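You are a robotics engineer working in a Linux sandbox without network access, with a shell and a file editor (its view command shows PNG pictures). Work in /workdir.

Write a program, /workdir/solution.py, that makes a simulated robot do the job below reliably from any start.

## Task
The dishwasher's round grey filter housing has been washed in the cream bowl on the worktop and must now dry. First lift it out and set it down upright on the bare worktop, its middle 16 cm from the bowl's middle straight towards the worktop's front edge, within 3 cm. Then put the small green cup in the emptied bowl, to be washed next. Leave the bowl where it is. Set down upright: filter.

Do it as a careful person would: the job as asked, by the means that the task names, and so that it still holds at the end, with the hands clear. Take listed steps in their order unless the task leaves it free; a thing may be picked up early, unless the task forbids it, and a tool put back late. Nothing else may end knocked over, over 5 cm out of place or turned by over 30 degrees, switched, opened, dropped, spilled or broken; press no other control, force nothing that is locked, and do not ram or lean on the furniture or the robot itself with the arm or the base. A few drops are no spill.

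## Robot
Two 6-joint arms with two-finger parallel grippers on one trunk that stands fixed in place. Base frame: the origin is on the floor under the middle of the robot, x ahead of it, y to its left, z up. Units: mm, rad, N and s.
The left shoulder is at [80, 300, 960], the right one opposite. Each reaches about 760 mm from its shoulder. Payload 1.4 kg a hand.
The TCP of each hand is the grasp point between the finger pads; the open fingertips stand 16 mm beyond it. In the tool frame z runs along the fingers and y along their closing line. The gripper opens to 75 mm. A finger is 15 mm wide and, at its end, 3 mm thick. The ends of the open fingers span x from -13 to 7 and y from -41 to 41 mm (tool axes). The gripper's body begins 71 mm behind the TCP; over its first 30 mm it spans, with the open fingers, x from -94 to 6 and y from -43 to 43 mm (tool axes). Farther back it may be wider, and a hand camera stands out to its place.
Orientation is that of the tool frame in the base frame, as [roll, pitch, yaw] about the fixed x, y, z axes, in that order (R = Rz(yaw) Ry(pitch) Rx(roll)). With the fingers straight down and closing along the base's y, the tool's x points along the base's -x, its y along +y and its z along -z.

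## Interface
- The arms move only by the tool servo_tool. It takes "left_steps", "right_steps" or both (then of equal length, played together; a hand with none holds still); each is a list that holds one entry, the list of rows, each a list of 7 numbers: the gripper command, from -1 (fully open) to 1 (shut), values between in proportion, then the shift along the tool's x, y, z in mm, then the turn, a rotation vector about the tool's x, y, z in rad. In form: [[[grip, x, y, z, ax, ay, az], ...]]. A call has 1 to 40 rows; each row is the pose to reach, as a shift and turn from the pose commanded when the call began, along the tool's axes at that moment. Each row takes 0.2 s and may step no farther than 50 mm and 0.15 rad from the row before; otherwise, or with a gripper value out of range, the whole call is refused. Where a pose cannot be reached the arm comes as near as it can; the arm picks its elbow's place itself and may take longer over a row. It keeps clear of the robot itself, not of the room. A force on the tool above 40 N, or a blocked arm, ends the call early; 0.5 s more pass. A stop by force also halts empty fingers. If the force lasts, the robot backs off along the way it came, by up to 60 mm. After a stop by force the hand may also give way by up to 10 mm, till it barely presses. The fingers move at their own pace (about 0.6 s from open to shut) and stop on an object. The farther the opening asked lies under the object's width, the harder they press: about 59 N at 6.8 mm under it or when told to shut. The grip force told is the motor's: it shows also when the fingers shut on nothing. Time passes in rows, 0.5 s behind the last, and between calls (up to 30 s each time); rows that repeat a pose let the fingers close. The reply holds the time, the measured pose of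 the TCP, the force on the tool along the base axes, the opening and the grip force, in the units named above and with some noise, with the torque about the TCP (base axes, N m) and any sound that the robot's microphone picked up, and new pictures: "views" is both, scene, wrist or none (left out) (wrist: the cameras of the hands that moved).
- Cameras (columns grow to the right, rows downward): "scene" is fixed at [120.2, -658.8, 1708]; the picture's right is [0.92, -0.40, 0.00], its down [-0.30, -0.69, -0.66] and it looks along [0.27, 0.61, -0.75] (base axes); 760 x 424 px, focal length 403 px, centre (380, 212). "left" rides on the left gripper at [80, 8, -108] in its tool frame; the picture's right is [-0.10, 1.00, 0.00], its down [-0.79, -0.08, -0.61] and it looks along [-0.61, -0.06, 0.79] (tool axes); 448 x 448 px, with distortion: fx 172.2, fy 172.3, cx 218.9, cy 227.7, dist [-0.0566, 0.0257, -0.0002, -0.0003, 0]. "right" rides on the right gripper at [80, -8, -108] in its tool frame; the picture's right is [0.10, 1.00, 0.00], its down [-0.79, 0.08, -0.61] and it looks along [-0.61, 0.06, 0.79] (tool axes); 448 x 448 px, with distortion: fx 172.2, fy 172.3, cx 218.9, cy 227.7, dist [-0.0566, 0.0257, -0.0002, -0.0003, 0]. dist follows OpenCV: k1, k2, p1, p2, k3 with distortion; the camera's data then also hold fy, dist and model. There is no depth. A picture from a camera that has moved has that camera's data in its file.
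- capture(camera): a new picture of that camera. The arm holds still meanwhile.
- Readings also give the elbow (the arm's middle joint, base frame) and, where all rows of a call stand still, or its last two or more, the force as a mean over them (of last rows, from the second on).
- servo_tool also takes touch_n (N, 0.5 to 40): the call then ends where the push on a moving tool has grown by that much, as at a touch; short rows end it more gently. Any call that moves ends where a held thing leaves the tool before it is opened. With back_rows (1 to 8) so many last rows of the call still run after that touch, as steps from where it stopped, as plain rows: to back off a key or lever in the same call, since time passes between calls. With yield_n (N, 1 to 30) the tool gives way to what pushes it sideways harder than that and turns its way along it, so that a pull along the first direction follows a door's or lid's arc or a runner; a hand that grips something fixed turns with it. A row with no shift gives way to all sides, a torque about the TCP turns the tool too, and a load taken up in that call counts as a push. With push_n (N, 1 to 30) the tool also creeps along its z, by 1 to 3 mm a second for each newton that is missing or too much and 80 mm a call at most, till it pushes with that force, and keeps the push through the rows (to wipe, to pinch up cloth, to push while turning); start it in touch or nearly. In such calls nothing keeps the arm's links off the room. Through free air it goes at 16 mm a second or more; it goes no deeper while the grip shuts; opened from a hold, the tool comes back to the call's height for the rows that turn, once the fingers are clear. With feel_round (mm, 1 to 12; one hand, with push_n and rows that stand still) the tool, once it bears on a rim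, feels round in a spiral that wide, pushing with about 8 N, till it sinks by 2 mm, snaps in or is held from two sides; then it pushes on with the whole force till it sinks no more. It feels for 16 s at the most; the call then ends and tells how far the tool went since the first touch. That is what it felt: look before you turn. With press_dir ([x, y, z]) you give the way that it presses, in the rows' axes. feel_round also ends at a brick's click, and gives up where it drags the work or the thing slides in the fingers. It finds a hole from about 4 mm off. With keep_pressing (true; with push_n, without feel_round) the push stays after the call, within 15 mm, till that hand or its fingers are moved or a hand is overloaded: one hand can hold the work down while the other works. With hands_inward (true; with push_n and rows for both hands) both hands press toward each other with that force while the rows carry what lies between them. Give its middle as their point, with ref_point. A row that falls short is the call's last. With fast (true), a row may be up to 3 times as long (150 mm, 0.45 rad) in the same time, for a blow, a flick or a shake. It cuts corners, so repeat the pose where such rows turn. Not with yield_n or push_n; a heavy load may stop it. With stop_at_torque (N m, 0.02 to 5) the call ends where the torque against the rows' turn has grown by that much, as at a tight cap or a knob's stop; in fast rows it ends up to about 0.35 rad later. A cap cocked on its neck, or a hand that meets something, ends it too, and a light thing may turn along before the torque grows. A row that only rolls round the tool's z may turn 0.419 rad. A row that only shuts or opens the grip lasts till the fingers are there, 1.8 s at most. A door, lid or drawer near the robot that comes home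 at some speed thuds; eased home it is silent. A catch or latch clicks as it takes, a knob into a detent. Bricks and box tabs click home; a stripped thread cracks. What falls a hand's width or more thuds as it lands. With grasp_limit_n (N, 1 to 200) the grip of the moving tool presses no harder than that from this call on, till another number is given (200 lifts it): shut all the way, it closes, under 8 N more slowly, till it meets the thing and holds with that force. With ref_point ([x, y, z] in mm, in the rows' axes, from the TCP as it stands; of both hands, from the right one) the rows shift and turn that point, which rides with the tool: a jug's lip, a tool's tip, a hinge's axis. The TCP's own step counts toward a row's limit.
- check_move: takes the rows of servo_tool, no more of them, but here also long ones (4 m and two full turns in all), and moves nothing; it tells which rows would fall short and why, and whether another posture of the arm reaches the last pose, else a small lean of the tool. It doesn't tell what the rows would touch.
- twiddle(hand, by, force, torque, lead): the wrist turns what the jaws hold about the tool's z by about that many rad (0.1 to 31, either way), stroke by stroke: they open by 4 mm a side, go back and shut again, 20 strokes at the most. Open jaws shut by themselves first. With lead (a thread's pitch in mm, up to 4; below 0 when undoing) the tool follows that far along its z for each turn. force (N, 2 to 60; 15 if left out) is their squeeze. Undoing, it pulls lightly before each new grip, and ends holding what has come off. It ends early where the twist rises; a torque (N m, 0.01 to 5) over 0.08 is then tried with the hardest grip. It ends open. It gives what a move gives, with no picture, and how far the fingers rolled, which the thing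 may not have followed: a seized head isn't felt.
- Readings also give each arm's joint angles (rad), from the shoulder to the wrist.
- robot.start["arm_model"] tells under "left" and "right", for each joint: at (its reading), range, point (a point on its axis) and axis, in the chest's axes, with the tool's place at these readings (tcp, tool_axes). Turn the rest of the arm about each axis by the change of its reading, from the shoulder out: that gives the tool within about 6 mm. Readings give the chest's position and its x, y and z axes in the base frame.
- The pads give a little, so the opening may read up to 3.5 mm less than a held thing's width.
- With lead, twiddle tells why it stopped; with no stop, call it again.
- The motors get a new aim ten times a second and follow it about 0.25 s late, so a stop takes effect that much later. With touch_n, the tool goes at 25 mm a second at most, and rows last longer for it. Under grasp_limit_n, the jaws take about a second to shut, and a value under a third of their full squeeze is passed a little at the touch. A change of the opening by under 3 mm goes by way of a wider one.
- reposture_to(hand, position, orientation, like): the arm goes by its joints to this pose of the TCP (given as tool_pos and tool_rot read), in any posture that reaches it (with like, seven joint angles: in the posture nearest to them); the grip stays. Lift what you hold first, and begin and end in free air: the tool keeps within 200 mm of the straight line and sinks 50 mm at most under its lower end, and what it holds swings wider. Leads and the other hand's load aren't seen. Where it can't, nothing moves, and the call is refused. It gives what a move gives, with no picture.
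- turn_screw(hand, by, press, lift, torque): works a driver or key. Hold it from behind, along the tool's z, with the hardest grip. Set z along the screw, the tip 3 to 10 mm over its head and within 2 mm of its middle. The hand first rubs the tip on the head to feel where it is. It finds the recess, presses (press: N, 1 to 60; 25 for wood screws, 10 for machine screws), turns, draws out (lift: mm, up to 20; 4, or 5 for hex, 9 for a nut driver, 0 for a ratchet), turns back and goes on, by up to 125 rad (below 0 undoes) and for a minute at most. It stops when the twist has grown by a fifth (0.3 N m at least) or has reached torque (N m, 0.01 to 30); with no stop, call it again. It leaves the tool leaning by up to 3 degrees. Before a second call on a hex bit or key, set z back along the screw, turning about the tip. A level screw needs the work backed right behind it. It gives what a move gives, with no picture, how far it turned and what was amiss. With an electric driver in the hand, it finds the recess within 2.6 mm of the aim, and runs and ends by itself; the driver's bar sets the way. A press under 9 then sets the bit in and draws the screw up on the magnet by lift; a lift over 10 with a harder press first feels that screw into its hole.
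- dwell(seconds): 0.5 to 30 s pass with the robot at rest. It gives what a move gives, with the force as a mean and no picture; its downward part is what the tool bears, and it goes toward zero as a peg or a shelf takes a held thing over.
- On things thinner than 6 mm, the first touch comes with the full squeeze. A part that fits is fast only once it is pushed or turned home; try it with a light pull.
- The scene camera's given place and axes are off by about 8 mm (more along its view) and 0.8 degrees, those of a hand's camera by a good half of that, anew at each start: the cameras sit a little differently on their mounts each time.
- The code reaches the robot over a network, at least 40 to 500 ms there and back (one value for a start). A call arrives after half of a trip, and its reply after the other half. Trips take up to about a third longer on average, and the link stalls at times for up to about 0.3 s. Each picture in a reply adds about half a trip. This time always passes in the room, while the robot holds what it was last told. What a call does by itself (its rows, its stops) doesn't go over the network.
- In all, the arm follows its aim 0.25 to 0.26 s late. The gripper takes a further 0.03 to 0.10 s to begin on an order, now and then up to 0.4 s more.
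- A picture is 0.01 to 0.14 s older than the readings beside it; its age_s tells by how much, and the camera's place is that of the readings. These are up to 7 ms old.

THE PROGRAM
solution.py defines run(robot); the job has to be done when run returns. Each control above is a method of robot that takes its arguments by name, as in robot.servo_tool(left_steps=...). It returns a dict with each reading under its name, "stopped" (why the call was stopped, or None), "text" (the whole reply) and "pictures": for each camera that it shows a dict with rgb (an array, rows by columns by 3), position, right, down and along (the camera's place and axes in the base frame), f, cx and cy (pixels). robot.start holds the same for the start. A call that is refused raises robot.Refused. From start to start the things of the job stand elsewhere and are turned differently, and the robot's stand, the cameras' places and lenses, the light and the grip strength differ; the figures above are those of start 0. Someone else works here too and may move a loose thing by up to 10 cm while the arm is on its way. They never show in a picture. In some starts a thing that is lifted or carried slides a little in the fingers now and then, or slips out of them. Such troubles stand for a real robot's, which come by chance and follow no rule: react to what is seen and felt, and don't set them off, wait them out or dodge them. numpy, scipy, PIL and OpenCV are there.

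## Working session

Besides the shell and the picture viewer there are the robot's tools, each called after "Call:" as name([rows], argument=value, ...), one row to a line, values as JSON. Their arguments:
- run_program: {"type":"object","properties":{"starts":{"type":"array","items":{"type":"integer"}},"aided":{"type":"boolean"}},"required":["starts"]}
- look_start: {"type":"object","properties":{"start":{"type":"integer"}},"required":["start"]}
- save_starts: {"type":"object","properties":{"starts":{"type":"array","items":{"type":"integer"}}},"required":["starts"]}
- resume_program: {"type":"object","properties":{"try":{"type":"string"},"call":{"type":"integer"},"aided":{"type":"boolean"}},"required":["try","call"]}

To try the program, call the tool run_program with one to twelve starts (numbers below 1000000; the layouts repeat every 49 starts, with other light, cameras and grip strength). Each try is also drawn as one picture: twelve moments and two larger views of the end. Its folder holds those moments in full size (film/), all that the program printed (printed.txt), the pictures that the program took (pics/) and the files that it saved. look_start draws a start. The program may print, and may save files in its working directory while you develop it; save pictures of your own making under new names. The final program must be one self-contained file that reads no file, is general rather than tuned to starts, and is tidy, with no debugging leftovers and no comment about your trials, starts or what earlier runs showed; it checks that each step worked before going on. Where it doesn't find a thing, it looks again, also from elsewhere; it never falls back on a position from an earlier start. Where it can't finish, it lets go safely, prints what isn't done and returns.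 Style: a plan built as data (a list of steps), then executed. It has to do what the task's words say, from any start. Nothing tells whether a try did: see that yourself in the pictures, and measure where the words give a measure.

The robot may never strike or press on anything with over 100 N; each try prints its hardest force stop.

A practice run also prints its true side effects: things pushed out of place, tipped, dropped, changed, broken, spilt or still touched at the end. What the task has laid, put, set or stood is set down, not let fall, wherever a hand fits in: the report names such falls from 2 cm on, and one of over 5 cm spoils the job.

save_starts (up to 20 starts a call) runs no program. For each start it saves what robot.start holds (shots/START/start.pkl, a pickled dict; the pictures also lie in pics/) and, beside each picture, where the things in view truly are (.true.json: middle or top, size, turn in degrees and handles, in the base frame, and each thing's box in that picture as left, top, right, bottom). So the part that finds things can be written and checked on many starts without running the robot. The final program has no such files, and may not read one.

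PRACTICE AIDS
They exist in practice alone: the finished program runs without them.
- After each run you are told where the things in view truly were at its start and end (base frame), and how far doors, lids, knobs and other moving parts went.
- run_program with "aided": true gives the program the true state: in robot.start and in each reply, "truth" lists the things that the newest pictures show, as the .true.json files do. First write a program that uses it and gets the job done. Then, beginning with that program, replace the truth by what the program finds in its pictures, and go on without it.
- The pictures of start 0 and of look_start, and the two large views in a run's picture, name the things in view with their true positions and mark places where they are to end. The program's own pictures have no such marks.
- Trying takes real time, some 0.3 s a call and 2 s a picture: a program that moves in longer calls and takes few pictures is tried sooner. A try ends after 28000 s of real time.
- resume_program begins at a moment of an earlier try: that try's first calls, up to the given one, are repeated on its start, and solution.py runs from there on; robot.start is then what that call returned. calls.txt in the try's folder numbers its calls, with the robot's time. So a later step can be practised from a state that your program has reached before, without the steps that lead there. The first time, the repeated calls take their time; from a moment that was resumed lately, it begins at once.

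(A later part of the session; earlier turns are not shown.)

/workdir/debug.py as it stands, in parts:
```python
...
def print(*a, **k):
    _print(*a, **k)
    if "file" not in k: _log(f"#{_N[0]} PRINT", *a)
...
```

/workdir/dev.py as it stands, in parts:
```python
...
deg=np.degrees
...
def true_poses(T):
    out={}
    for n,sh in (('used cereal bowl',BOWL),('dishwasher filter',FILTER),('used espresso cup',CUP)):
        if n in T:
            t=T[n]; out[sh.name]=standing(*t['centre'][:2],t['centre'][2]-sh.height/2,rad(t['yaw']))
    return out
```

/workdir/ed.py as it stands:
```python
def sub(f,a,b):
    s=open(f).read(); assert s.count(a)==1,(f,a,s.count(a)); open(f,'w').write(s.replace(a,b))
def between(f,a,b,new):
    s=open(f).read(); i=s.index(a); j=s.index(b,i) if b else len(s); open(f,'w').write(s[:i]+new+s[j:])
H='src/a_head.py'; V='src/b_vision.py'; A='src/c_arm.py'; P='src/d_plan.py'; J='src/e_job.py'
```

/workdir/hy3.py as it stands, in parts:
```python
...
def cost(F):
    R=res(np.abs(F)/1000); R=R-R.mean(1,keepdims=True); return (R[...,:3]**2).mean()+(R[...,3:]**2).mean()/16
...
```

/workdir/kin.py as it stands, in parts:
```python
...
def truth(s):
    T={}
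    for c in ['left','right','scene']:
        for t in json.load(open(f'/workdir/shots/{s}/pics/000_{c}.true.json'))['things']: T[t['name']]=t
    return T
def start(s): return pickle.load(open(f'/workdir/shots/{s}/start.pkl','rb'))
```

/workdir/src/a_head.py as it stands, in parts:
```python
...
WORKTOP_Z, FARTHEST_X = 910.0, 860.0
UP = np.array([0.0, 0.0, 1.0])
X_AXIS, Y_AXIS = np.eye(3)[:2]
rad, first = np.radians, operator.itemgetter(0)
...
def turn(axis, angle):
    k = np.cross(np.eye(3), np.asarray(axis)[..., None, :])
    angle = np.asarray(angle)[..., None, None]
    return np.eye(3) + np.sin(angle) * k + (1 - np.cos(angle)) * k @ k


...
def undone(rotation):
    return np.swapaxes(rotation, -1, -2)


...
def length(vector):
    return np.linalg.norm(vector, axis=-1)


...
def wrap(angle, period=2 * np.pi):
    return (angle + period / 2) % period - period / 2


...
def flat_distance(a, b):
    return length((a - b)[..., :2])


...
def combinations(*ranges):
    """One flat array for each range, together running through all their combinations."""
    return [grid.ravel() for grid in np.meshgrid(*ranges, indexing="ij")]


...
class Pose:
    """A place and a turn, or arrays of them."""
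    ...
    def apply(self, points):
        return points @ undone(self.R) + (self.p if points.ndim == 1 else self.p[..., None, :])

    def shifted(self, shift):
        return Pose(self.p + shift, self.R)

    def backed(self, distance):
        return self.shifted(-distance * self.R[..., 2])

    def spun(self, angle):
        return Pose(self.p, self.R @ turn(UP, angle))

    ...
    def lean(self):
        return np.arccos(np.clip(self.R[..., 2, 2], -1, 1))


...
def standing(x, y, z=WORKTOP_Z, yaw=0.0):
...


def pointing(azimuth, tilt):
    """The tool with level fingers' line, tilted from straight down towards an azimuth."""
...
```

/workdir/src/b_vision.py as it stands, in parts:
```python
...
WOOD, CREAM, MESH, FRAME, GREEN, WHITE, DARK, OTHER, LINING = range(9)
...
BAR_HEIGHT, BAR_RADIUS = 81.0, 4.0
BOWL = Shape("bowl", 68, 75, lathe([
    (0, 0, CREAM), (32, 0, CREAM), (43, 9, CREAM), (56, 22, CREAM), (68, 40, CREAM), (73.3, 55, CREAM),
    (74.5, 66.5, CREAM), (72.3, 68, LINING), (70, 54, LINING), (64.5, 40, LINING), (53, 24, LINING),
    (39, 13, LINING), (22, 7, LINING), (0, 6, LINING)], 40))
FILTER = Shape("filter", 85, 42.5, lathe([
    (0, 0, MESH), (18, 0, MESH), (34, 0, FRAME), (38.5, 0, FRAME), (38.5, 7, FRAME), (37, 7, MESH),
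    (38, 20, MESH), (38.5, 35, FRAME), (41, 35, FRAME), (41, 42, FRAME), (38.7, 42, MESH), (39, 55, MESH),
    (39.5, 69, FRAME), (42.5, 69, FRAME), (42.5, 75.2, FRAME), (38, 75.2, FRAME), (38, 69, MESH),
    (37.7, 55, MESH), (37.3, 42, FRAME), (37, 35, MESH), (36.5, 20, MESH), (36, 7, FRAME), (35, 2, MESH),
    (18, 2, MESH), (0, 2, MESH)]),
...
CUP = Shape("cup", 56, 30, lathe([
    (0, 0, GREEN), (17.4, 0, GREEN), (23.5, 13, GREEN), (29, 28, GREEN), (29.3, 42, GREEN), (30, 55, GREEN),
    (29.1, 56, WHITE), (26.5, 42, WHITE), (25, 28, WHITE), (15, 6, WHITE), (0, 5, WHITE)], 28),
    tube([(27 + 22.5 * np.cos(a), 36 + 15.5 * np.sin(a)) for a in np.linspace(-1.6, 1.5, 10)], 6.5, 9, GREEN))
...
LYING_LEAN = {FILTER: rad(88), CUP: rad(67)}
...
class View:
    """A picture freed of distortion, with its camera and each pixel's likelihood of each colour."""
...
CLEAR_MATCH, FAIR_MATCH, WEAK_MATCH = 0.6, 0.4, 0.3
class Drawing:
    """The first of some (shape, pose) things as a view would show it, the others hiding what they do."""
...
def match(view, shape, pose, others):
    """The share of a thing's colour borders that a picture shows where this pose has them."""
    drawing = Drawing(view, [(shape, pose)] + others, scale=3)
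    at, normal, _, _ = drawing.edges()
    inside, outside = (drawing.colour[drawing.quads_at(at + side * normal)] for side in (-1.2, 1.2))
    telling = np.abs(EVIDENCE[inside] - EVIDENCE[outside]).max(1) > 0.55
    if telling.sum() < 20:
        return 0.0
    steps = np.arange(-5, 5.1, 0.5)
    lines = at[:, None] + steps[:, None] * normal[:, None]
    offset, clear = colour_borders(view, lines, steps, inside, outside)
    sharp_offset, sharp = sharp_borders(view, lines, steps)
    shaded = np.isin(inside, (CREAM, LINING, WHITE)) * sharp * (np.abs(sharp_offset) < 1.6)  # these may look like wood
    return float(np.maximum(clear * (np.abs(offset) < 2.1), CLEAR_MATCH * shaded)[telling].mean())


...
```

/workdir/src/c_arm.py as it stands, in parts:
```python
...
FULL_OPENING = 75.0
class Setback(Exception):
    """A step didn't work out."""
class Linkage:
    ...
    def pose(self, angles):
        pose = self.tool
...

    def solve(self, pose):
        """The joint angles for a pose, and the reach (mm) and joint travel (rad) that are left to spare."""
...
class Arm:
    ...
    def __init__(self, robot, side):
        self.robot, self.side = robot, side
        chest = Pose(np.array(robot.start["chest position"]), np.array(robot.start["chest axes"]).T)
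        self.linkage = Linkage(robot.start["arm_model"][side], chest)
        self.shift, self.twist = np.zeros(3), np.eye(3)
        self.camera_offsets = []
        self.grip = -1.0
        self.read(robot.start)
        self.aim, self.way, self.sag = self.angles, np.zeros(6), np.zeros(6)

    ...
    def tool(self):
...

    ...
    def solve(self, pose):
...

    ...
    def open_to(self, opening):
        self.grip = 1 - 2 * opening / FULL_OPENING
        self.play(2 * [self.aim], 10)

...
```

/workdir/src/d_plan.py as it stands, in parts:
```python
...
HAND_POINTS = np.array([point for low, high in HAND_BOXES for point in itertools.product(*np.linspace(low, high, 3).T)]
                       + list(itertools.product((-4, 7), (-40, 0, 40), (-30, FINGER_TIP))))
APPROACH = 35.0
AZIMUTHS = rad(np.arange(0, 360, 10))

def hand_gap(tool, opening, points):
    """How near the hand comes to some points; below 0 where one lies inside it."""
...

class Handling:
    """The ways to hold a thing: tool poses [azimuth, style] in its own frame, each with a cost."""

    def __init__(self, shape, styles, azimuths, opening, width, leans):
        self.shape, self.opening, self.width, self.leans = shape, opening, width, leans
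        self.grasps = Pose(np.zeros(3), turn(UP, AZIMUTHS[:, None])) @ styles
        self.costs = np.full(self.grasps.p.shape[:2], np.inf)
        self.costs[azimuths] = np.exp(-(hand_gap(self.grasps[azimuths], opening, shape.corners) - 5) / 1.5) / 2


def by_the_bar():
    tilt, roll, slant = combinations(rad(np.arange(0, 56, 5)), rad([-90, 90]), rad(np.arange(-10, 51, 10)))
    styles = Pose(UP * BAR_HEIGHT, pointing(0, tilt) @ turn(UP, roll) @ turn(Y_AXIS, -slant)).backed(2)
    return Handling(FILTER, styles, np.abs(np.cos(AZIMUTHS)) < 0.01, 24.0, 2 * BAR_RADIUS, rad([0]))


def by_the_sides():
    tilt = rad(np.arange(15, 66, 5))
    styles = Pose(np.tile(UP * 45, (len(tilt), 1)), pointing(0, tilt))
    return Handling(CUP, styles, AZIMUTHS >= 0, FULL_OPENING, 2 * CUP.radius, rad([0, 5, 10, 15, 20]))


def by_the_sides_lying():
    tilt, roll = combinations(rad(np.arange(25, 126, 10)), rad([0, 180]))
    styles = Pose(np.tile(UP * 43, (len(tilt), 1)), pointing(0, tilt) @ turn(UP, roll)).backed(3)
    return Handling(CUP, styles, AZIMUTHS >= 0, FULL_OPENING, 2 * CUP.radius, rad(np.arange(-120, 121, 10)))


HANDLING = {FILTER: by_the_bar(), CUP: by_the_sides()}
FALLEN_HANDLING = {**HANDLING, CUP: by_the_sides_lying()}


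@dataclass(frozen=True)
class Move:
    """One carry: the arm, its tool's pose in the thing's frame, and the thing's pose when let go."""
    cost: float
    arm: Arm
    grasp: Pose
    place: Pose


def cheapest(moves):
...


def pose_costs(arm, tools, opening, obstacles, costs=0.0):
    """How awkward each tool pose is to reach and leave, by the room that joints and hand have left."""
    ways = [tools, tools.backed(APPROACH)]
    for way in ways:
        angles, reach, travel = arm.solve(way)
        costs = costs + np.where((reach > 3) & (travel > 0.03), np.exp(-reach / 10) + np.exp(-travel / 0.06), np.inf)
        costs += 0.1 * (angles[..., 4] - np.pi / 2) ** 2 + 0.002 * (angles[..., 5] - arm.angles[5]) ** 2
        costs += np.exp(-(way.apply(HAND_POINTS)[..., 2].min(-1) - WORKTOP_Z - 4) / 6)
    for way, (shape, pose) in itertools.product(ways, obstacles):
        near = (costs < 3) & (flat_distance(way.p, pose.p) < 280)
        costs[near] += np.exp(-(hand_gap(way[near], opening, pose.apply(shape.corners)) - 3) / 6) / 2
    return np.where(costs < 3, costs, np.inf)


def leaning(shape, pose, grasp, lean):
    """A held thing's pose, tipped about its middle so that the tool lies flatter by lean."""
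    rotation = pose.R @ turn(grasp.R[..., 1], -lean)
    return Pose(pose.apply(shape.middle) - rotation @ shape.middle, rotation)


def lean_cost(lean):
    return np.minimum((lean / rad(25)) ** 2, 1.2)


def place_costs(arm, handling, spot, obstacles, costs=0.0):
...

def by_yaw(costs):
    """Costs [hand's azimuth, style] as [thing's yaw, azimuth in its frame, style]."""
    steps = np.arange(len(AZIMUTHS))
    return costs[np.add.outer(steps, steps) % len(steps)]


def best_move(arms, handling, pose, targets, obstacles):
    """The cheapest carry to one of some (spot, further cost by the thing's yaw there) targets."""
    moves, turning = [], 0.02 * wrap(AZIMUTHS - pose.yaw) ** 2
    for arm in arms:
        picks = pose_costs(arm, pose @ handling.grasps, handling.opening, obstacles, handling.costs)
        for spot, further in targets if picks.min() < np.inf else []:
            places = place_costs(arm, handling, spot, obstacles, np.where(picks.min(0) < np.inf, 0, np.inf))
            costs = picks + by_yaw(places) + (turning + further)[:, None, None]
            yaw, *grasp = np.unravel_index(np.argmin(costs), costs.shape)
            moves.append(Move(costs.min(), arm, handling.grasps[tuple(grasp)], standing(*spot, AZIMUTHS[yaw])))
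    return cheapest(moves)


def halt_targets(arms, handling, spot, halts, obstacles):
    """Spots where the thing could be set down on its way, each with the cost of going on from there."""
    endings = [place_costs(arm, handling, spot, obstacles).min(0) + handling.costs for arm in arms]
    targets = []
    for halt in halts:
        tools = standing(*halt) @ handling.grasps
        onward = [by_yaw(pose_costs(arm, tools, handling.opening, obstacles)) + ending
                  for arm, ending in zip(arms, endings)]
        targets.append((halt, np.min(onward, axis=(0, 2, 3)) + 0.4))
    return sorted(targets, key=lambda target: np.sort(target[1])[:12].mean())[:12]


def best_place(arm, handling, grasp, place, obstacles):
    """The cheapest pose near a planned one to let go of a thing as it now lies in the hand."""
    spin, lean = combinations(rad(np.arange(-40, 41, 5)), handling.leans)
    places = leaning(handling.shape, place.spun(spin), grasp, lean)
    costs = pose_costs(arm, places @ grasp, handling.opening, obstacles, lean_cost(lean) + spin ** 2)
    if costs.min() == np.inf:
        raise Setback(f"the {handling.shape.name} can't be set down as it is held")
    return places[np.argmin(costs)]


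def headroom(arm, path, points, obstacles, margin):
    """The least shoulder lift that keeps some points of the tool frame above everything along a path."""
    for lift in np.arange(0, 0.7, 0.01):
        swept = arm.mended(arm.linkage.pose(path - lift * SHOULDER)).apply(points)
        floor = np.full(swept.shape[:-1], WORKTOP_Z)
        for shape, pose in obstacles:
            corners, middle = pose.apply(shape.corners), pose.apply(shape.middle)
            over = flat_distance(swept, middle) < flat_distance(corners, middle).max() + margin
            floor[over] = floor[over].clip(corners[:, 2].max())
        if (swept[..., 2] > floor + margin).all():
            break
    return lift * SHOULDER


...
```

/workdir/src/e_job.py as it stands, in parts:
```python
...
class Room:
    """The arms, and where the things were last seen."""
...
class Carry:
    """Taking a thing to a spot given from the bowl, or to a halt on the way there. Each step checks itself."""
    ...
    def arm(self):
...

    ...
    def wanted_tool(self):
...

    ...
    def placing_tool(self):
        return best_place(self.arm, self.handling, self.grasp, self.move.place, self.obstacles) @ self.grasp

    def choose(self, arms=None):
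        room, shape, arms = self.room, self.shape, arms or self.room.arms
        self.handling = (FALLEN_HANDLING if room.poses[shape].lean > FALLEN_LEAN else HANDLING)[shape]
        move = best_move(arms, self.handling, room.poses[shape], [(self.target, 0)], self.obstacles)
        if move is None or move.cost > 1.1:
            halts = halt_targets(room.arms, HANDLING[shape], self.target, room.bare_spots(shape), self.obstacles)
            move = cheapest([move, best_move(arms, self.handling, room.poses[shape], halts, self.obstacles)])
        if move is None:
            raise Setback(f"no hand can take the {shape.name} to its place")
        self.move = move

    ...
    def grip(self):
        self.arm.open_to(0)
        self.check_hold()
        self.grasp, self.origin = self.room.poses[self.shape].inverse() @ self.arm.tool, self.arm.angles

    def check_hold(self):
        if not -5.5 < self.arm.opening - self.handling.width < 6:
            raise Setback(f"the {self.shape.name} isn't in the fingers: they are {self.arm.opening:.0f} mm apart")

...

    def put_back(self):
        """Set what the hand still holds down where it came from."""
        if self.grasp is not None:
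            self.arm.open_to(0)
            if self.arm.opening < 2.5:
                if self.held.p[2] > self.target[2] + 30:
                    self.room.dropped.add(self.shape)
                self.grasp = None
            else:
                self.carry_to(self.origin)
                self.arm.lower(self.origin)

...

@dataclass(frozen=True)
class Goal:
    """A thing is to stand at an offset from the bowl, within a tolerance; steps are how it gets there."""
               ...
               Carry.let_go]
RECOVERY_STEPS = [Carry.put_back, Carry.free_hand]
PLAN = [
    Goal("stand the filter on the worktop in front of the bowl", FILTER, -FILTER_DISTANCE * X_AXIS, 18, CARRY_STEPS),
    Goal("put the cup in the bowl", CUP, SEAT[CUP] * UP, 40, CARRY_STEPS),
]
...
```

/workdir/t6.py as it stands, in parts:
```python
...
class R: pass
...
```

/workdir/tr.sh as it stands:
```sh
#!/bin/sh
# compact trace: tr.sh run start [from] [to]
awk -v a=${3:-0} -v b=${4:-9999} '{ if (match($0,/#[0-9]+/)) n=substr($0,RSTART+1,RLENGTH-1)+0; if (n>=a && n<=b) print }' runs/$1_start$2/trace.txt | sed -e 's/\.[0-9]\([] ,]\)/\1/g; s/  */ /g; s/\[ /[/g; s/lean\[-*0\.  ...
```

```bash
cd /workdir && cat > cup.sh <<'E'
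#!/bin/sh
./tr.sh $1 $2 $3 $4 | grep -e truth -e 'choose [cf]' -e '!!' -e 'in hand' -e SURVEY -e fallen -e 'sight' -e 'search cup' -e PRINT | sed -e "s/('filter', [^)]*), //; s/, ('bowl'[^)]*)//; s/{'bowl.*'cup'/cup/; s/the commanded pose.*//" | awk '/truth/{k=$0; sub(/.*truth/,"",k); if(k==last) next; last=k} {print}' | cut -c1-150
E
chmod +x cup.sh; ./cup.sh 017 14 55 200; python - <<'E'
import cv2
im=cv2.imread('/workdir/runs/017_start14/fits.jpg'); cv2.imwrite('/workdir/view/m.png',cv2.resize(im[300:1500],None,fx=0.8,fy=0.8))
E
```

```text
 #59 !! stopped in row 12 (right hand): the held thing left the tool; 
#59 PRINT Setback: the right arm stopped short: stopped in row 12 (right hand): the held thing left the tool; 
 #66 truth [('cup', [481, -145, 938], 52, 0)]
 #66 search cup r130 fit 0.91 d[2 88 -0] [481 -149 909] lean[-0 0] yaw45
#68 SURVEY cup: '[481 -149 910. ]  yaw45'}
 choose cup left cost 1.24 az-15 t55 r36 -> az-30 t55 r21 place [690 152 917. ]  yaw30
 #72 search cup r45 fit 0.85 d[3 -0 7] [483 -150 917] lean[-0 1] yaw53
 #72 sight cup moved False shift [-1 -1. -0] twist [1 -3 -0. ] [481 -149 910. ]  yaw53
 choose cup left cost 1.90 az-87 t60 r29 -> az-40 t60 r15 place [690 152 917. ]  yaw100
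 #75 search cup r45 fit 0.58 d[-5 3 -2] [475 -145 907] lean[2 0] yaw52
 #75 search cup r130 fit 0.58 d[-5 2 -2] [475 -145 907] lean[2 0] yaw52
 #75 sight cup moved False shift [2 -0 0] twist [-1 -4 0] [481 -149 910. ]  yaw52
 #78 search cup r20 fit 0.58 d[-2. -3 -3] [479 -153 906] lean[-1. -1.] yaw52
 #78 search cup r130 fit 0.58 d[-2. -3 -3] [479 -153 906] lean[-0 -0] yaw52
 #78 sight cup moved False shift [5 2 4] twist [-0 -3 0. ] [481 -149 910. ]  yaw52
 #81 search cup r20 fit 0.26 d[-2 -4 -0] [478 -154 909] lean[-1 0] yaw52
 #81 search cup r130 fit 0.26 d[-2 -4 -0] [478 -154 909] lean[-1 0] yaw52
#81 PRINT Setback: the cup isn't in the left hand's picture
 #87 search cup r130 fit 0.91 d[0 -0 0. ] [481 -149 910. ] lean[-0 0] yaw52
#89 SURVEY cup: '[481 -149 910. ]  yaw52'}
 choose cup left cost 1.62 az-88 t55 r13 -> az-30 t55 r15 place [690 152 917. ]  yaw110
 #93 search cup r45 fit 0.59 d[-0 1 0. ] [480 -146 910. ] lean[1 1. ] yaw52
 #93 search cup r130 fit 0.59 d[-0 1 0. ] [480 -146 910. ] lean[1 1. ] yaw52
 #93 sight cup moved False shift [4 2 4. ] twist [-1 -4 0] [481 -149 910. ]  yaw52
 choose cup left cost 1.94 az-88 t60 r22 -> az-40 t60 r15 place [690 152 917. ]  yaw100
 #96 search cup r20 fit 0.61 d[-1. -1 0. ] [480 -151. 910. ] lean[-1 -0] yaw52
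 #96 sight cup moved False shift [6. 2 4] twist [-0 -3 0. ] [481 -149 910. ]  yaw52
 #98 search cup r20 fit 0.29 d[-2 -2 0] [479 -151 910] lean[-0 -0. ] yaw52
 #98 search cup r130 fit 0.29 d[-2 -2 0] [479 -151 910] lean[-0 -0. ] yaw52
#98 PRINT Setback: the cup isn't in the left hand's picture
 #104 truth [('cup', [480, -145, 938], 54, 0)]
 #104 search cup r130 fit 0.91 d[0 0 -0] [481 -148 909] lean[-0. 0] yaw52
#106 SURVEY cup: '[481 -148 910. ]  yaw52'}
 choose cup left cost 1.62 az-88 t55 r14 -> az-30 t55 r14 place [690 152 917. ]  yaw110
 #110 search cup r45 fit 0.54 d[-1 -2 0] [478 -151 910] lean[-0 2] yaw53
 #110 search cup r130 fit 0.53 d[-1 -2 0] [478 -151 910] lean[-0 2] yaw53
 #110 sight cup moved False shift [3. 4 4] twist [0 -6 0. ] [481 -148 910. ]  yaw53
 choose cup left cost 2.05 az-87 t60 r23 -> az-30 t60 r20 place [690 152 917. ]  yaw110
 #113 search cup r20 fit 0.30 d[-0 -0 -1. ] [481 -148 909. ] lean[1 -2] yaw53
 #113 search cup r130 fit 0.30 d[-0 -0 -1. ] [481 -148 909. ] lean[1 -2] yaw53
 #113 sight cup moved False shift [5 6 4] twist [-1 -4 0] [481 -148 910. ]  yaw52
 #116 search cup r20 fit 0.25 d[-1 -0 -0] [480 -149 909] lean[0 -1. ] yaw52
 #116 search cup r130 fit 0.25 d[-1 -0 -0] [480 -149 909] lean[0 -1. ] yaw52
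#116 PRINT Setback: the cup isn't in the left hand's picture
 #122 search cup r130 fit 0.91 d[-0 -0 -0] [481. -149. 909] lean[-0 0] yaw52
#124 SURVEY cup: '[481. -149. 910.]  yaw52'}
 choose cup right cost 1.89 az32 t50 r166 -> az10 t50 r67 place [546. -29. 910.]  yaw30
 #128 search cup r45 fit 0.95 d[6 -3 -6] [487 -152 903] lean[-0 -0. ] yaw51
 #128 sight cup moved False shift [-2 7 14] twist [2 -6 -0. ] [481. -149. 910.]  yaw51
 choose cup right cost 1.89 az31 t50 r165 -> az10 t50 r65 place [546. -29. 910.]  yaw30
 #131 search cup r20 fit 0.98 d[-1 -2 1] [479 -151 911] lean[0 -0] yaw51
 #131 sight cup moved False shift [0. 10 13] twist [2. -5 -0. ] [481. -149. 910.]  yaw51
 #133 search cup r20 fit 0.84 d[-1 0 -0] [479 -148 909] lean[-0 -0] yaw51
 #133 sight cup moved False shift [1 9 13] twist [2. -5 -0. ] [481. -149. 910.]  yaw51
 #139 truth [('cup', [544, -26, 962], 39, 2)]
 #139 in hand [13 -0. 9. ] planned [13. 0. 10] turn [-0. -1 -0. ] [545 -31. 935. ] lean[1 -3] yaw35
 #153 truth [('cup', [550, -19, 938], 38, 0)]
 #153 in hand [13 -0. 9] planned [13. 0. 10] turn [0 -1 -0] [550 -25. 912] lean[-0 -1] yaw35
 #155 search cup r40 fit 0.83 d[-0 -2 1] [550 -27 913] lean[-1. -2] yaw35
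 #159 search cup r130 fit 0.92 d[-1. 3 -0] [549 -21 909] lean[-0 0] yaw41
#161 SURVEY cup: '[549 -21 910. ]  yaw41'}
 choose cup left cost 1.37 az-9 t55 r58 -> az-30 t55 r9 place [691. 152 917. ]  yaw20
 #165 search cup r45 fit 0.83 d[11 1 -1] [561 -21 908] lean[-2 -0] yaw41
 #165 sight cup moved False shift [-5 0 6] twist [1 -3 0. ] [549 -21 910. ]  yaw41
 choose cup left cost 1.64 az-9 t50 r42 -> az-30 t50 r-16 place [691. 152 917. ]  yaw20
 #168 search cup r20 fit 0.85 d[-3 -0 -0] [546 -21 909] lean[0 -0] yaw41
 #168 sight cup moved False shift [-2 0 7] twist [1 -3 0. ] [549 -21 910. ]  yaw41
 #172 search cup r20 fit 0.79 d[-3 -0 3] [546 -21 913] lean[0 -1] yaw41
 #172 sight cup moved False shift [1 1. 4. ] twist [0 -2 0. ] [549 -21 910. ]  yaw41
 #175 search cup r20 fit 0.80 d[-0 -0 0] [548 -22. 910] lean[-0. -0] yaw41
 #175 sight cup moved False shift [2 1 3] twist [0 -2 0. ] [549 -21 910. ]  yaw41
 #179 !! stopped in row 12 (left hand): the held thing left the tool; 
#179 PRINT Setback: the left arm stopped short: stopped in row 12 (left hand): the held thing left the tool; 
 #186 truth [('cup', [548, 42, 932], 43, 67)]
 #186 search cup r130 fit 0.10 d[-1 -2 -0. ] [547 -23 910. ]  yaw111
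 #186 fallen cup fit 1.00 [560 16 926] lean[-58 -32] yaw53
#188 SURVEY cup: '[560 16 926] lean[-58 -32] yaw53'}
 choose cup left cost 3.77 az-49 t33 r36 -> az150 t35 r-251 place [556 -23 910. ]  yaw120
 #192 search cup r45 fit 0.72 d[-2 1 -3] [558 18 922] lean[-56 -33] yaw52
 #192 sight cup moved False shift [4 0 7] twist [0 -2 0. ] [561 16 925] lean[-56 -33] yaw52
 choose cup left cost 3.52 az-52 t31 r29 -> az150 t35 r-247 place [556 -23 910. ]  yaw110
 #195 search cup r20 fit 0.21 d[0 8 -5] [563 25 921] lean[-55 -38] yaw54
 #195 search cup r130 fit 0.20 d[-4 6 -2] [555 22 924. ] lean[-59 -32] yaw50
#195 PRINT Setback: the cup isn't in the left hand's picture
```

View /workdir/view/m.png

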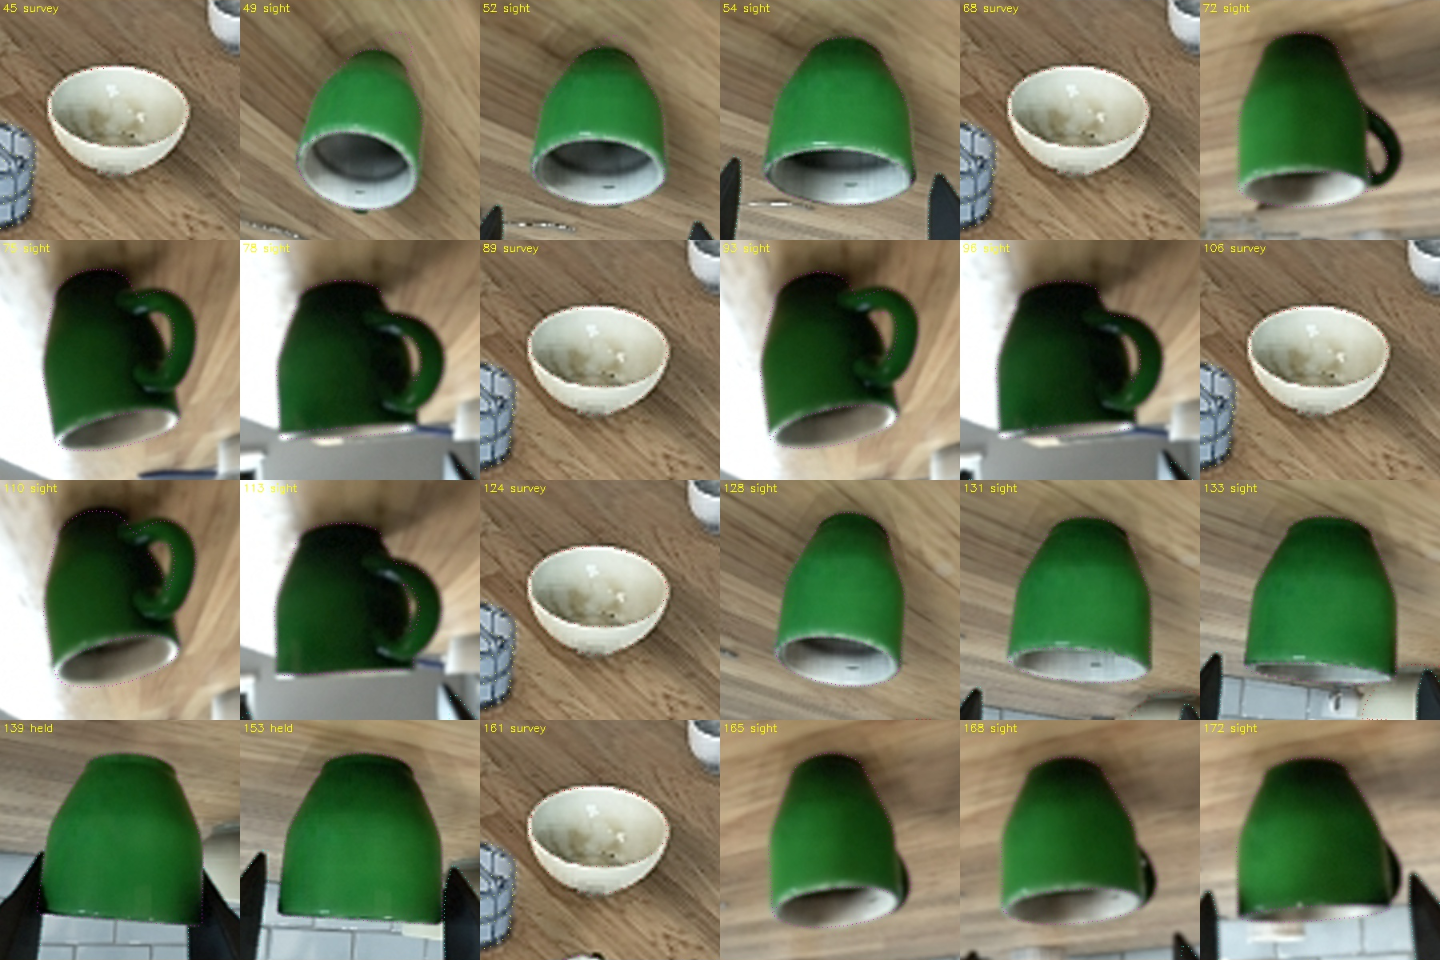

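```bash
cd /workdir && python - <<'E'
import cv2,glob,numpy as np
fs=sorted(glob.glob('runs/017_start14/pics/*left.png'))[-2:]; sc=sorted(glob.glob('runs/017_start14/pics/*scene.png'))[-1]; print(fs)
im=np.hstack([cv2.imread(f) for f in fs]+[np.pad(cv2.imread(sc),((0,24),(0,0),(0,0)))]); cv2.imwrite('view/m.png',im)
E
```

```text
['runs/017_start14/pics/271_left.png', 'runs/017_start14/pics/284_left.png']
```

View /workdir/view/m.png

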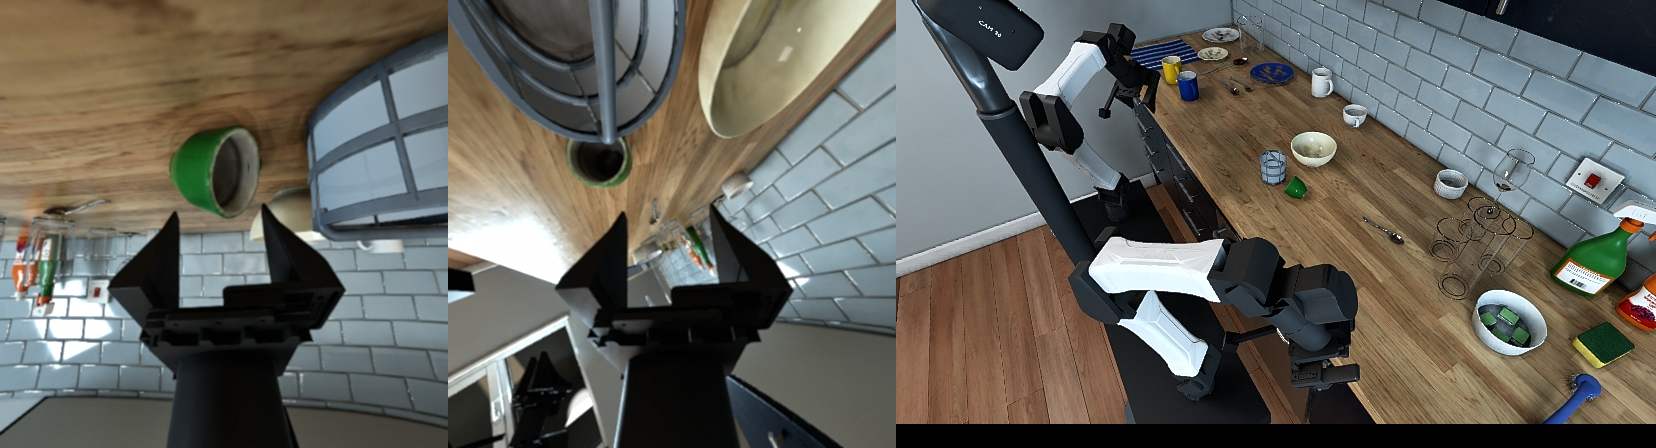

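```bash
cd /workdir && python - <<'E'
from ed import *
sub(A,'self.grip = 1 - 2 * opening / FULL_OPENING','self.grip = 1 - 2 * min(opening / FULL_OPENING, 1)')
E
cat > t10.py <<'E'
from t6 import *
def lying(xy,az,side):
    Rm=turn(UP,az)@turn(Y_AXIS,rad(67))@turn(UP,rad(62)*side); p=Pose(np.r_[xy,0]-Rm@CUP.middle,Rm)
    return p.shifted(UP*(WORKTOP_Z-p.apply(CUP.corners)[:,2].min()))
def cases(starts):
  for s in starts:
    rng=np.random.default_rng(s)
    r=R(); r.start=start(s); room=Room(r); room.overview=View(r.start['pictures']['scene'])
    T=true_poses(truth(s)); room.poses={BOWL:T['bowl'],FILTER:standing(*(T['bowl'].p[:2]-(160,0)),yaw=rad(-90)),CUP:T['cup']}
    for k in range(2):
        while True:
            xy=T['cup'].p[:2]+rng.uniform(0,0.6)*(T['bowl'].p[:2]-T['cup'].p[:2])+rng.normal(0,25,2)
            if length(xy-room.poses[FILTER].p[:2])>90 and length(xy-T['bowl'].p[:2])>100: break
        az,side=rng.uniform(-np.pi,np.pi),rng.choice([-1,1]); room.poses[CUP]=lying(xy,az,side)
        yield s,room,xy,az,side
if __name__=='__main__':
  for s,room,xy,az,side in cases(map(int,sys.argv[1:])):
        c=Carry(room,CUP,PLAN[1].offset); t0=time.time(); out=f"{s} {xy.round()} az{deg(az):.0f} {side}"
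        try: c.choose(); out+=f" {c.arm.side[0]} {c.move.cost:.2f} {'direct' if flat_distance(c.move.place.p,c.target)<1 else 'halt'} pick {pose_costs(c.arm,c.wanted_tool[None],75,c.obstacles)[0]:.2f} gap {hand_gap(c.move.grasp,75,CUP.corners):.1f} {time.time()-t0:.0f}s"
        except Setback: out+=f" NONE"
        print(out,flush=True)
E
python -c "
from t10 import *
p=lying(np.zeros(2),0,1); z=p.apply(CUP.corners)[:,2]; h=CUP.corners[:,0]>32
for sp in (50,55,60,65,70):
    Rm=turn(Y_AXIS,rad(67))@turn(UP,rad(sp)); z=(CUP.corners@Rm.T)[:,2]; print(sp,z[h].min()-z[~h].min(), (Rm@CUP.middle)[2]-z[~h].min())"
(python t10.py 0 2 4 6 8 10 12 14 16 18 > /tmp/a.txt &); python t10.py 1 3 5 7 9 11 13 15 17 19 > /tmp/b.txt; sleep 20; paste /tmp/a.txt /tmp/b.txt | column -t -s$'\t'
```

```text
50 -3.61840428769899 27.60402802508461
55 -0.7680471848669441 27.571889862544218
60 2.2880804128562247 27.535488191495944
65 5.630365714406928 27.598746235931777
70 8.968756000775212 27.496566654199214bash: column: command not found
```

```bash
cd /workdir && paste /tmp/a.txt /tmp/b.txt | sed 's/\. / /g; s/\.]/]/g'
```

```text
0 [560 -90] az-174 -1 r 1.12 halt pick 0.12 gap 7.5 3s	1 [558 -45] az162 -1 r 1.09 halt pick 0.25 gap 7.5 12s
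0 [ 530 -135] az-179 1 r 1.09 halt pick 0.12 gap 7.5 5s	1 [523 -55] az18 -1 l 1.90 direct pick 0.38 gap 8.0 11s
2 [520  14] az-147 -1 l 2.59 halt pick 0.67 gap 5.2 8s	3 [ 347 -171] az30 -1 r 1.44 halt pick 0.32 gap 6.5 12s
2 [570 114] az-81 1 l 2.94 direct pick 1.03 gap 7.3 1s	3 [ 407 -113] az84 -1 l 1.16 halt pick 0.18 gap 7.5 12s
4 [587  18] az-151 -1 r 2.44 halt pick 0.22 gap 7.5 1s	5 [501 -45] az-77 1 r 1.21 direct pick 0.40 gap 7.3 1s
4 [ 514 -145] az134 1 r 1.53 halt pick 0.19 gap 6.8 9s	5 [ 482 -101] az-162 -1 r 1.59 halt pick 0.11 gap 7.5 2s
6 [670 -46] az-45 -1 NONE	7 [520 -79] az-99 -1 r 1.86 halt pick 0.23 gap 7.5 4s
6 [668  41] az126 1 NONE	7 [552   9] az107 -1 r 3.23 halt pick 0.79 gap 8.0 6s
8 [ 587 -115] az104 1 NONE	9 [606  67] az100 1 NONE
8 [597 -49] az-141 1 r 1.27 halt pick 0.13 gap 7.5 3s	9 [616 123] az-170 1 l 2.87 halt pick 0.16 gap 7.5 2s
10 [579  -3] az-126 1 l 3.06 direct pick 2.32 gap 7.5 1s	11 [ 427 -125] az-170 -1 r 1.16 halt pick 0.11 gap 7.5 9s
10 [574 -59] az-27 1 l 3.15 direct pick 1.12 gap 8.0 2s	11 [525  -2] az161 -1 r 1.47 halt pick 0.35 gap 7.5 7s
12 [ 476 -219] az-115 1 r 1.28 halt pick 0.15 gap 7.5 12s	13 [466  47] az-86 -1 r 1.90 halt pick 0.33 gap 7.5 7s
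12 [ 432 -275] az143 -1 r 1.25 halt pick 0.15 gap 7.5 7s	13 [597  42] az148 -1 l 2.37 halt pick 1.26 gap 7.3 11s
14 [556 -82] az130 -1 r 2.09 halt pick 0.70 gap 7.3 10s	15 [592 -34] az-164 -1 r 2.57 halt pick 0.13 gap 7.5 4s
14 [546 -95] az-12 1 r 2.90 halt pick 0.29 gap 8.0 10s	15 [ 522 -117] az-15 1 r 2.91 halt pick 0.29 gap 8.0 9s
16 [ 565 -155] az-55 -1 NONE	17 [565  31] az-47 -1 NONE
16 [ 527 -324] az-113 1 r 1.23 halt pick 0.20 gap 7.5 8s	17 [504 -35] az85 -1 l 1.53 direct pick 0.91 gap 7.3 6s
18 [522 -49] az-150 1 r 1.30 halt pick 0.11 gap 7.5 2s	19 [ 510 -103] az-158 -1 r 1.45 halt pick 0.11 gap 7.5 2s
18 [550 -28] az-9 1 l 2.42 direct pick 0.76 gap 8.0 2s	19 [532 -92] az-68 -1 NONE
```

```bash
cd /workdir && python - <<'E'
from ed import *
between(P,'class Handling:','@dataclass(frozen=True)\nclass Move','''class Handling:
    """The ways to hold a thing: tool poses [azimuth, style] in its own frame, each with a cost.

    widths are the least and greatest openings of a good hold. The thing is let go at the first of leans, or,
    with the fingers level, at most the second of them away from that.
    """

    def __init__(self, shape, styles, opening, widths, leans=(0, 0), costs=0.0):
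        self.shape, self.opening, self.widths, self.leans = shape, opening, widths, leans
        self.grasps = Pose(np.zeros(3), turn(UP, AZIMUTHS[:, None])) @ styles
        self.costs = costs + np.zeros(self.grasps.p.shape[:2])
        open_ = self.costs < np.inf
        self.costs[open_] += np.exp(-(hand_gap(self.grasps[open_], opening, shape.corners) - 5) / 1.5) / 2

    def placings(self, place, grasp):
        """The tool's poses [option, ...] for letting go at a place, and their costs."""
        tool, (wanted, most) = place @ grasp, self.leans
        if not most:
            return tool[None], 0.0
        tilts = rad(np.arange(15, 66, 5)).reshape((-1,) + tool.lean.ndim * (1,))
        rotation = pointing(np.arctan2(tool.R[..., 1, 2], tool.R[..., 0, 2]), tilts)
        held = Pose(place.apply(self.shape.middle), rotation @ undone(grasp.R))
        excess = np.abs(held.lean - wanted) / most
        return held @ grasp.shifted(-self.shape.middle), np.where(excess < 1, 0.8 * excess ** 2, np.inf)


def by_the_bar():
    tilt, roll, slant = combinations(rad(np.arange(0, 56, 5)), rad([-90, 90]), rad(np.arange(-10, 51, 10)))
    styles = Pose(UP * BAR_HEIGHT, pointing(0, tilt) @ turn(UP, roll) @ turn(Y_AXIS, -slant)).backed(2)
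    across = np.abs(np.cos(AZIMUTHS[:, None])) < 0.01
    return Handling(FILTER, styles, 24.0, (2.5, 14), costs=np.where(across, 0, np.inf))


def by_the_sides():
    tilt = rad(np.arange(15, 66, 5))
    return Handling(CUP, Pose(np.tile(UP * 45, (len(tilt), 1)), pointing(0, tilt)), FULL_OPENING, (54, 66), (0, rad(22)))


def by_sides_or_ends():
    """For the cup on its side: the fingers close across it or, where they can't, on its rim and foot."""
    tilt, skew = combinations(rad(np.arange(-65, 136, 10)), rad([-18, -9, 0, 9, 18]))
    sides = Pose(UP * 42, turn(X_AXIS, skew) @ pointing(0, tilt)).backed(2)
    roll, tilt, skew = combinations(rad([-90, 90]), rad([80, 90, 100]), rad([-10, 0, 10]))
    ends = Pose(CUP.middle, pointing(0, tilt) @ turn(UP, roll + skew)).backed(2)
    costs = np.r_[np.zeros(len(sides.p)), np.full(len(ends.p), 0.4)]
    styles = Pose(np.r_[sides.p, ends.p], np.r_[sides.R, ends.R])
    return Handling(CUP, styles, FULL_OPENING, (45, 72), (LYING_LEAN[CUP], rad(50)), costs)


HANDLING = {FILTER: by_the_bar(), CUP: by_the_sides()}
FALLEN_HANDLING = {**HANDLING, CUP: by_sides_or_ends()}


''')
between(P,'def pose_costs','def by_yaw','''def pose_costs(arm, tools, opening, obstacles, costs=0.0):
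    """How awkward each tool pose is to reach and leave, by the room that joints and hand have left."""
    costs = costs + np.zeros(tools.lean.shape)
    for distance in (0, APPROACH):
        fit = costs < WORST_COST
        way = tools[fit].backed(distance)
        angles, reach, travel = arm.solve(way)
        more = np.where((reach > 3) & (travel > 0.03), np.exp(-reach / 10) + np.exp(-travel / 0.06), np.inf)
        more += 0.1 * (angles[:, 4] - np.pi / 2) ** 2 + 0.002 * (angles[:, 5] - arm.angles[5]) ** 2
        costs[fit] += more + np.exp(-(way.apply(HAND_POINTS)[..., 2].min(-1) - WORKTOP_Z - 4) / 6)
    for distance, (shape, pose) in itertools.product((0, APPROACH), obstacles):
        near = (costs < WORST_COST) & (flat_distance(tools.p, pose.p) < 280)
        gaps = hand_gap(tools[near].backed(distance), opening, pose.apply(shape.corners))
        costs[near] += np.exp(-(gaps - 3) / 6) / 2
    return np.where(costs < WORST_COST, costs, np.inf)


def place_costs(arm, handling, spot, obstacles, styles=slice(None)):
    """The cost of letting go on a spot, by the hand's azimuth and style."""
    tools, costs = handling.placings(standing(*spot), handling.grasps[:, styles])
    return pose_costs(arm, tools, handling.opening, obstacles, costs).min(0)


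''')
between(P,'def best_move','def halt_targets','''def best_move(arms, handling, pose, targets, obstacles):
    """The cheapest carry to one of some (spot, further cost by the thing's yaw there) targets."""
    moves, turning, tools = [], 0.02 * wrap(AZIMUTHS - pose.yaw) ** 2, pose @ handling.grasps
    for arm in arms:
        picks = pose_costs(arm, tools, handling.opening, obstacles, handling.costs)
        picks += sum(0.6 * np.exp(-(length(tools.R[..., 2] - way) / 0.35) ** 2) for way in arm.failed_ways)
        styles = np.argsort(picks.min(0))[:12 if handling.leans[0] else None]
        for spot, further in targets if picks.min() < np.inf else []:
            costs = picks[:, styles] + by_yaw(place_costs(arm, handling, spot, obstacles, styles))
            costs += (turning + further)[:, None, None]
            yaw, azimuth, style = np.unravel_index(np.argmin(costs), costs.shape)
            moves.append(Move(costs.min(), arm, handling.grasps[azimuth, styles[style]], standing(*spot, AZIMUTHS[yaw])))
    return cheapest(moves)


''')
between(P,'def best_place','def headroom','''def best_placing(arm, handling, grasp, place, obstacles):
    """The cheapest tool pose to let go of a thing, as it now lies in the hand, at about a planned place."""
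    spins = rad(np.arange(-40, 41, 5))
    tools, costs = handling.placings(Pose(np.tile(place.p, (len(spins), 1)), place.spun(spins).R), grasp)
    costs = pose_costs(arm, tools, handling.opening, obstacles, costs + spins ** 2)
    if costs.min() == np.inf:
        raise Setback(f"the {handling.shape.name} can't be set down as it is held")
    return tools[np.unravel_index(np.argmin(costs), costs.shape)]


''')
sub(P,'APPROACH = 35.0\n','APPROACH, WORST_COST = 35.0, 3.0\n')
sub(J,'return best_place(self.arm, self.handling, self.grasp, self.move.place, self.obstacles) @ self.grasp','return best_placing(self.arm, self.handling, self.grasp, self.move.place, self.obstacles)')
sub(J,"if not -5.5 < self.arm.opening - self.handling.width < 6:","least, most = self.handling.widths\n        if not least < self.arm.opening < most:")
sub(A,"self.camera_offsets = []","self.camera_offsets, self.failed_ways = [], []")
sub(J,'''        self.grasp, self.origin = self.room''','''        self.arm.failed_ways.clear()
        self.grasp, self.origin = self.room''')
sub(J,'''RECOVERY_STEPS = [Carry.put_back''','''RECOVERY_STEPS = [Carry.note_failure, Carry.put_back''')
sub(J,'''    def put_back(self):''','''    def note_failure(self):
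        """A way in that led to no hold is tried again only for want of a better one."""
        if self.move is not None and self.origin is None:
            self.arm.failed_ways.append(self.wanted_tool.R[:, 2])

    def put_back(self):''')
sub(J,'''            move = cheapest([move, best_move(arms, self.handling, room.poses[shape], halts, self.obstacles)])''','''            if self.handling is not HANDLING[shape]:
                halts = [(spot, np.median(onward) + 1.5) for spot, onward in halts]
            move = cheapest([move, best_move(arms, self.handling, room.poses[shape], halts, self.obstacles)])''')
sub(V,'''    shaded = np.isin(inside, (CREAM, LINING, WHITE)) * sharp * (np.abs(sharp_offset) < 1.6)  # these may look like wood
    return float(np.maximum(clear * (np.abs(offset) < 2.1), CLEAR_MATCH * shaded)[telling].mean())''','''    scores = np.maximum(clear * (np.abs(offset) < 2.1), CLEAR_MATCH * sharp * (np.abs(sharp_offset) < 1.6))
    return float(scores[telling].mean())''')
sub(V,'''has them."""
    drawing = Drawing(view, [(shape, pose)] + others, scale=3)''','''has them.

    In glare or deep shade colours fail, so a mere sharp edge counts too, though for less.
    """
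    drawing = Drawing(view, [(shape, pose)] + others, scale=3)''')
E
sed -i 's/rad(62)\*side/rad(56)*side/; s/gap {hand_gap(c.move.grasp,75,CUP.corners):.1f}/gap {hand_gap(c.move.grasp,75,CUP.corners):.1f} y.z {abs(c.move.grasp.R[2,1]):.1f}/' t10.py
(python t10.py 0 2 4 6 8 10 12 14 16 18 > /tmp/a.txt 2>&1 &); python t10.py 1 3 5 7 9 11 13 15 17 19 > /tmp/b.txt; sleep 15; paste /tmp/a.txt /tmp/b.txt | sed 's/\. / /g; s/\.]/]/g'
```

```text
0 [560 -90] az-174 -1 l 1.40 direct pick 0.35 gap 5.5 y.z 0.2 8s	1 [558 -45] az162 -1 l 0.76 direct pick 0.14 gap 7.5 y.z 0.0 1s
0 [ 530 -135] az-179 1 l 1.37 direct pick 0.39 gap 5.7 y.z 0.2 10s	1 [523 -55] az18 -1 l 0.87 direct pick 0.51 gap 8.1 y.z 0.0 1s
2 [520  14] az-147 -1 l 2.14 direct pick 0.29 gap 5.7 y.z 0.2 4s	3 [ 347 -171] az30 -1 l 1.50 direct pick 0.44 gap 4.8 y.z 0.3 21s
2 [570 114] az-81 1 l 2.45 direct pick 1.14 gap 5.8 y.z 0.2 2s	3 [ 407 -113] az84 -1 l 1.15 direct pick 0.25 gap 7.5 y.z 0.0 17s
4 [587  18] az-151 -1 l 2.43 direct pick 0.36 gap 5.5 y.z 0.2 2s	5 [501 -45] az-77 1 r 2.18 direct pick 0.31 gap 5.7 y.z 0.2 1s
4 [ 514 -145] az134 1 l 2.06 direct pick 0.14 gap 7.5 y.z 0.0 6s	5 [ 482 -101] az-162 -1 l 1.69 direct pick 0.36 gap 5.5 y.z 0.2 2s
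6 [670 -46] az-45 -1 r 4.36 halt pick 0.90 gap 6.1 y.z 1.0 2s	7 [520 -79] az-99 -1 r 3.12 halt pick 0.24 gap 7.5 y.z 0.0 4s
6 [668  41] az126 1 NONE	7 [552   9] az107 -1 r 3.53 halt pick 0.52 gap 5.7 y.z 0.2 3s
8 [ 587 -115] az104 1 l 2.60 direct pick 1.10 gap 4.9 y.z 0.3 9s	9 [606  67] az100 1 l 4.33 direct pick 0.68 gap 6.1 y.z 1.0 3s
8 [597 -49] az-141 1 r 2.73 halt pick 0.14 gap 7.5 y.z 0.0 6s	9 [616 123] az-170 1 l 2.63 direct pick 0.18 gap 7.5 y.z 0.0 2s
10 [579  -3] az-126 1 l 3.47 direct pick 2.22 gap 5.9 y.z 0.2 0s	11 [ 427 -125] az-170 -1 l 1.35 direct pick 0.27 gap 5.7 y.z 0.2 10s
10 [574 -59] az-27 1 l 1.33 direct pick 0.68 gap 8.1 y.z 0.0 1s	11 [525  -2] az161 -1 l 1.24 direct pick 0.21 gap 7.3 y.z 0.0 7s
12 [ 476 -219] az-115 1 l 2.31 direct pick 1.39 gap 5.8 y.z 0.2 8s	13 [466  47] az-86 -1 l 1.78 direct pick 0.39 gap 4.3 y.z 0.2 4s
12 [ 432 -275] az143 -1 r 2.34 direct pick 0.25 gap 7.5 y.z 0.0 12s	13 [597  42] az148 -1 l 1.33 direct pick 0.10 gap 5.8 y.z 0.2 6s
14 [556 -82] az130 -1 l 2.25 direct pick 0.09 gap 5.8 y.z 0.2 5s	15 [592 -34] az-164 -1 l 2.84 direct pick 0.38 gap 5.5 y.z 0.2 4s
14 [546 -95] az-12 1 l 2.50 direct pick 0.96 gap 5.8 y.z 0.2 5s	15 [ 522 -117] az-15 1 l 2.26 direct pick 0.89 gap 5.8 y.z 0.2 5s
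16 [ 565 -155] az-55 -1 r 3.78 halt pick 0.58 gap 6.1 y.z 1.0 8s	17 [565  31] az-47 -1 l 2.94 direct pick 1.42 gap 6.9 y.z 1.0 0s
16 [ 527 -324] az-113 1 r 2.85 halt pick 0.28 gap 7.3 y.z 0.0 5s	17 [504 -35] az85 -1 l 2.29 direct pick 1.11 gap 7.5 y.z 0.0 3s
18 [522 -49] az-150 1 l 1.57 direct pick 0.52 gap 5.7 y.z 0.2 2s	19 [ 510 -103] az-158 -1 r 2.12 direct pick 0.13 gap 7.5 y.z 0.0 2s
18 [550 -28] az-9 1 l 0.82 direct pick 0.33 gap 8.1 y.z 0.0 0s	19 [532 -92] az-68 -1 r 2.84 direct pick 0.46 gap 4.8 y.z 0.3 1s
```

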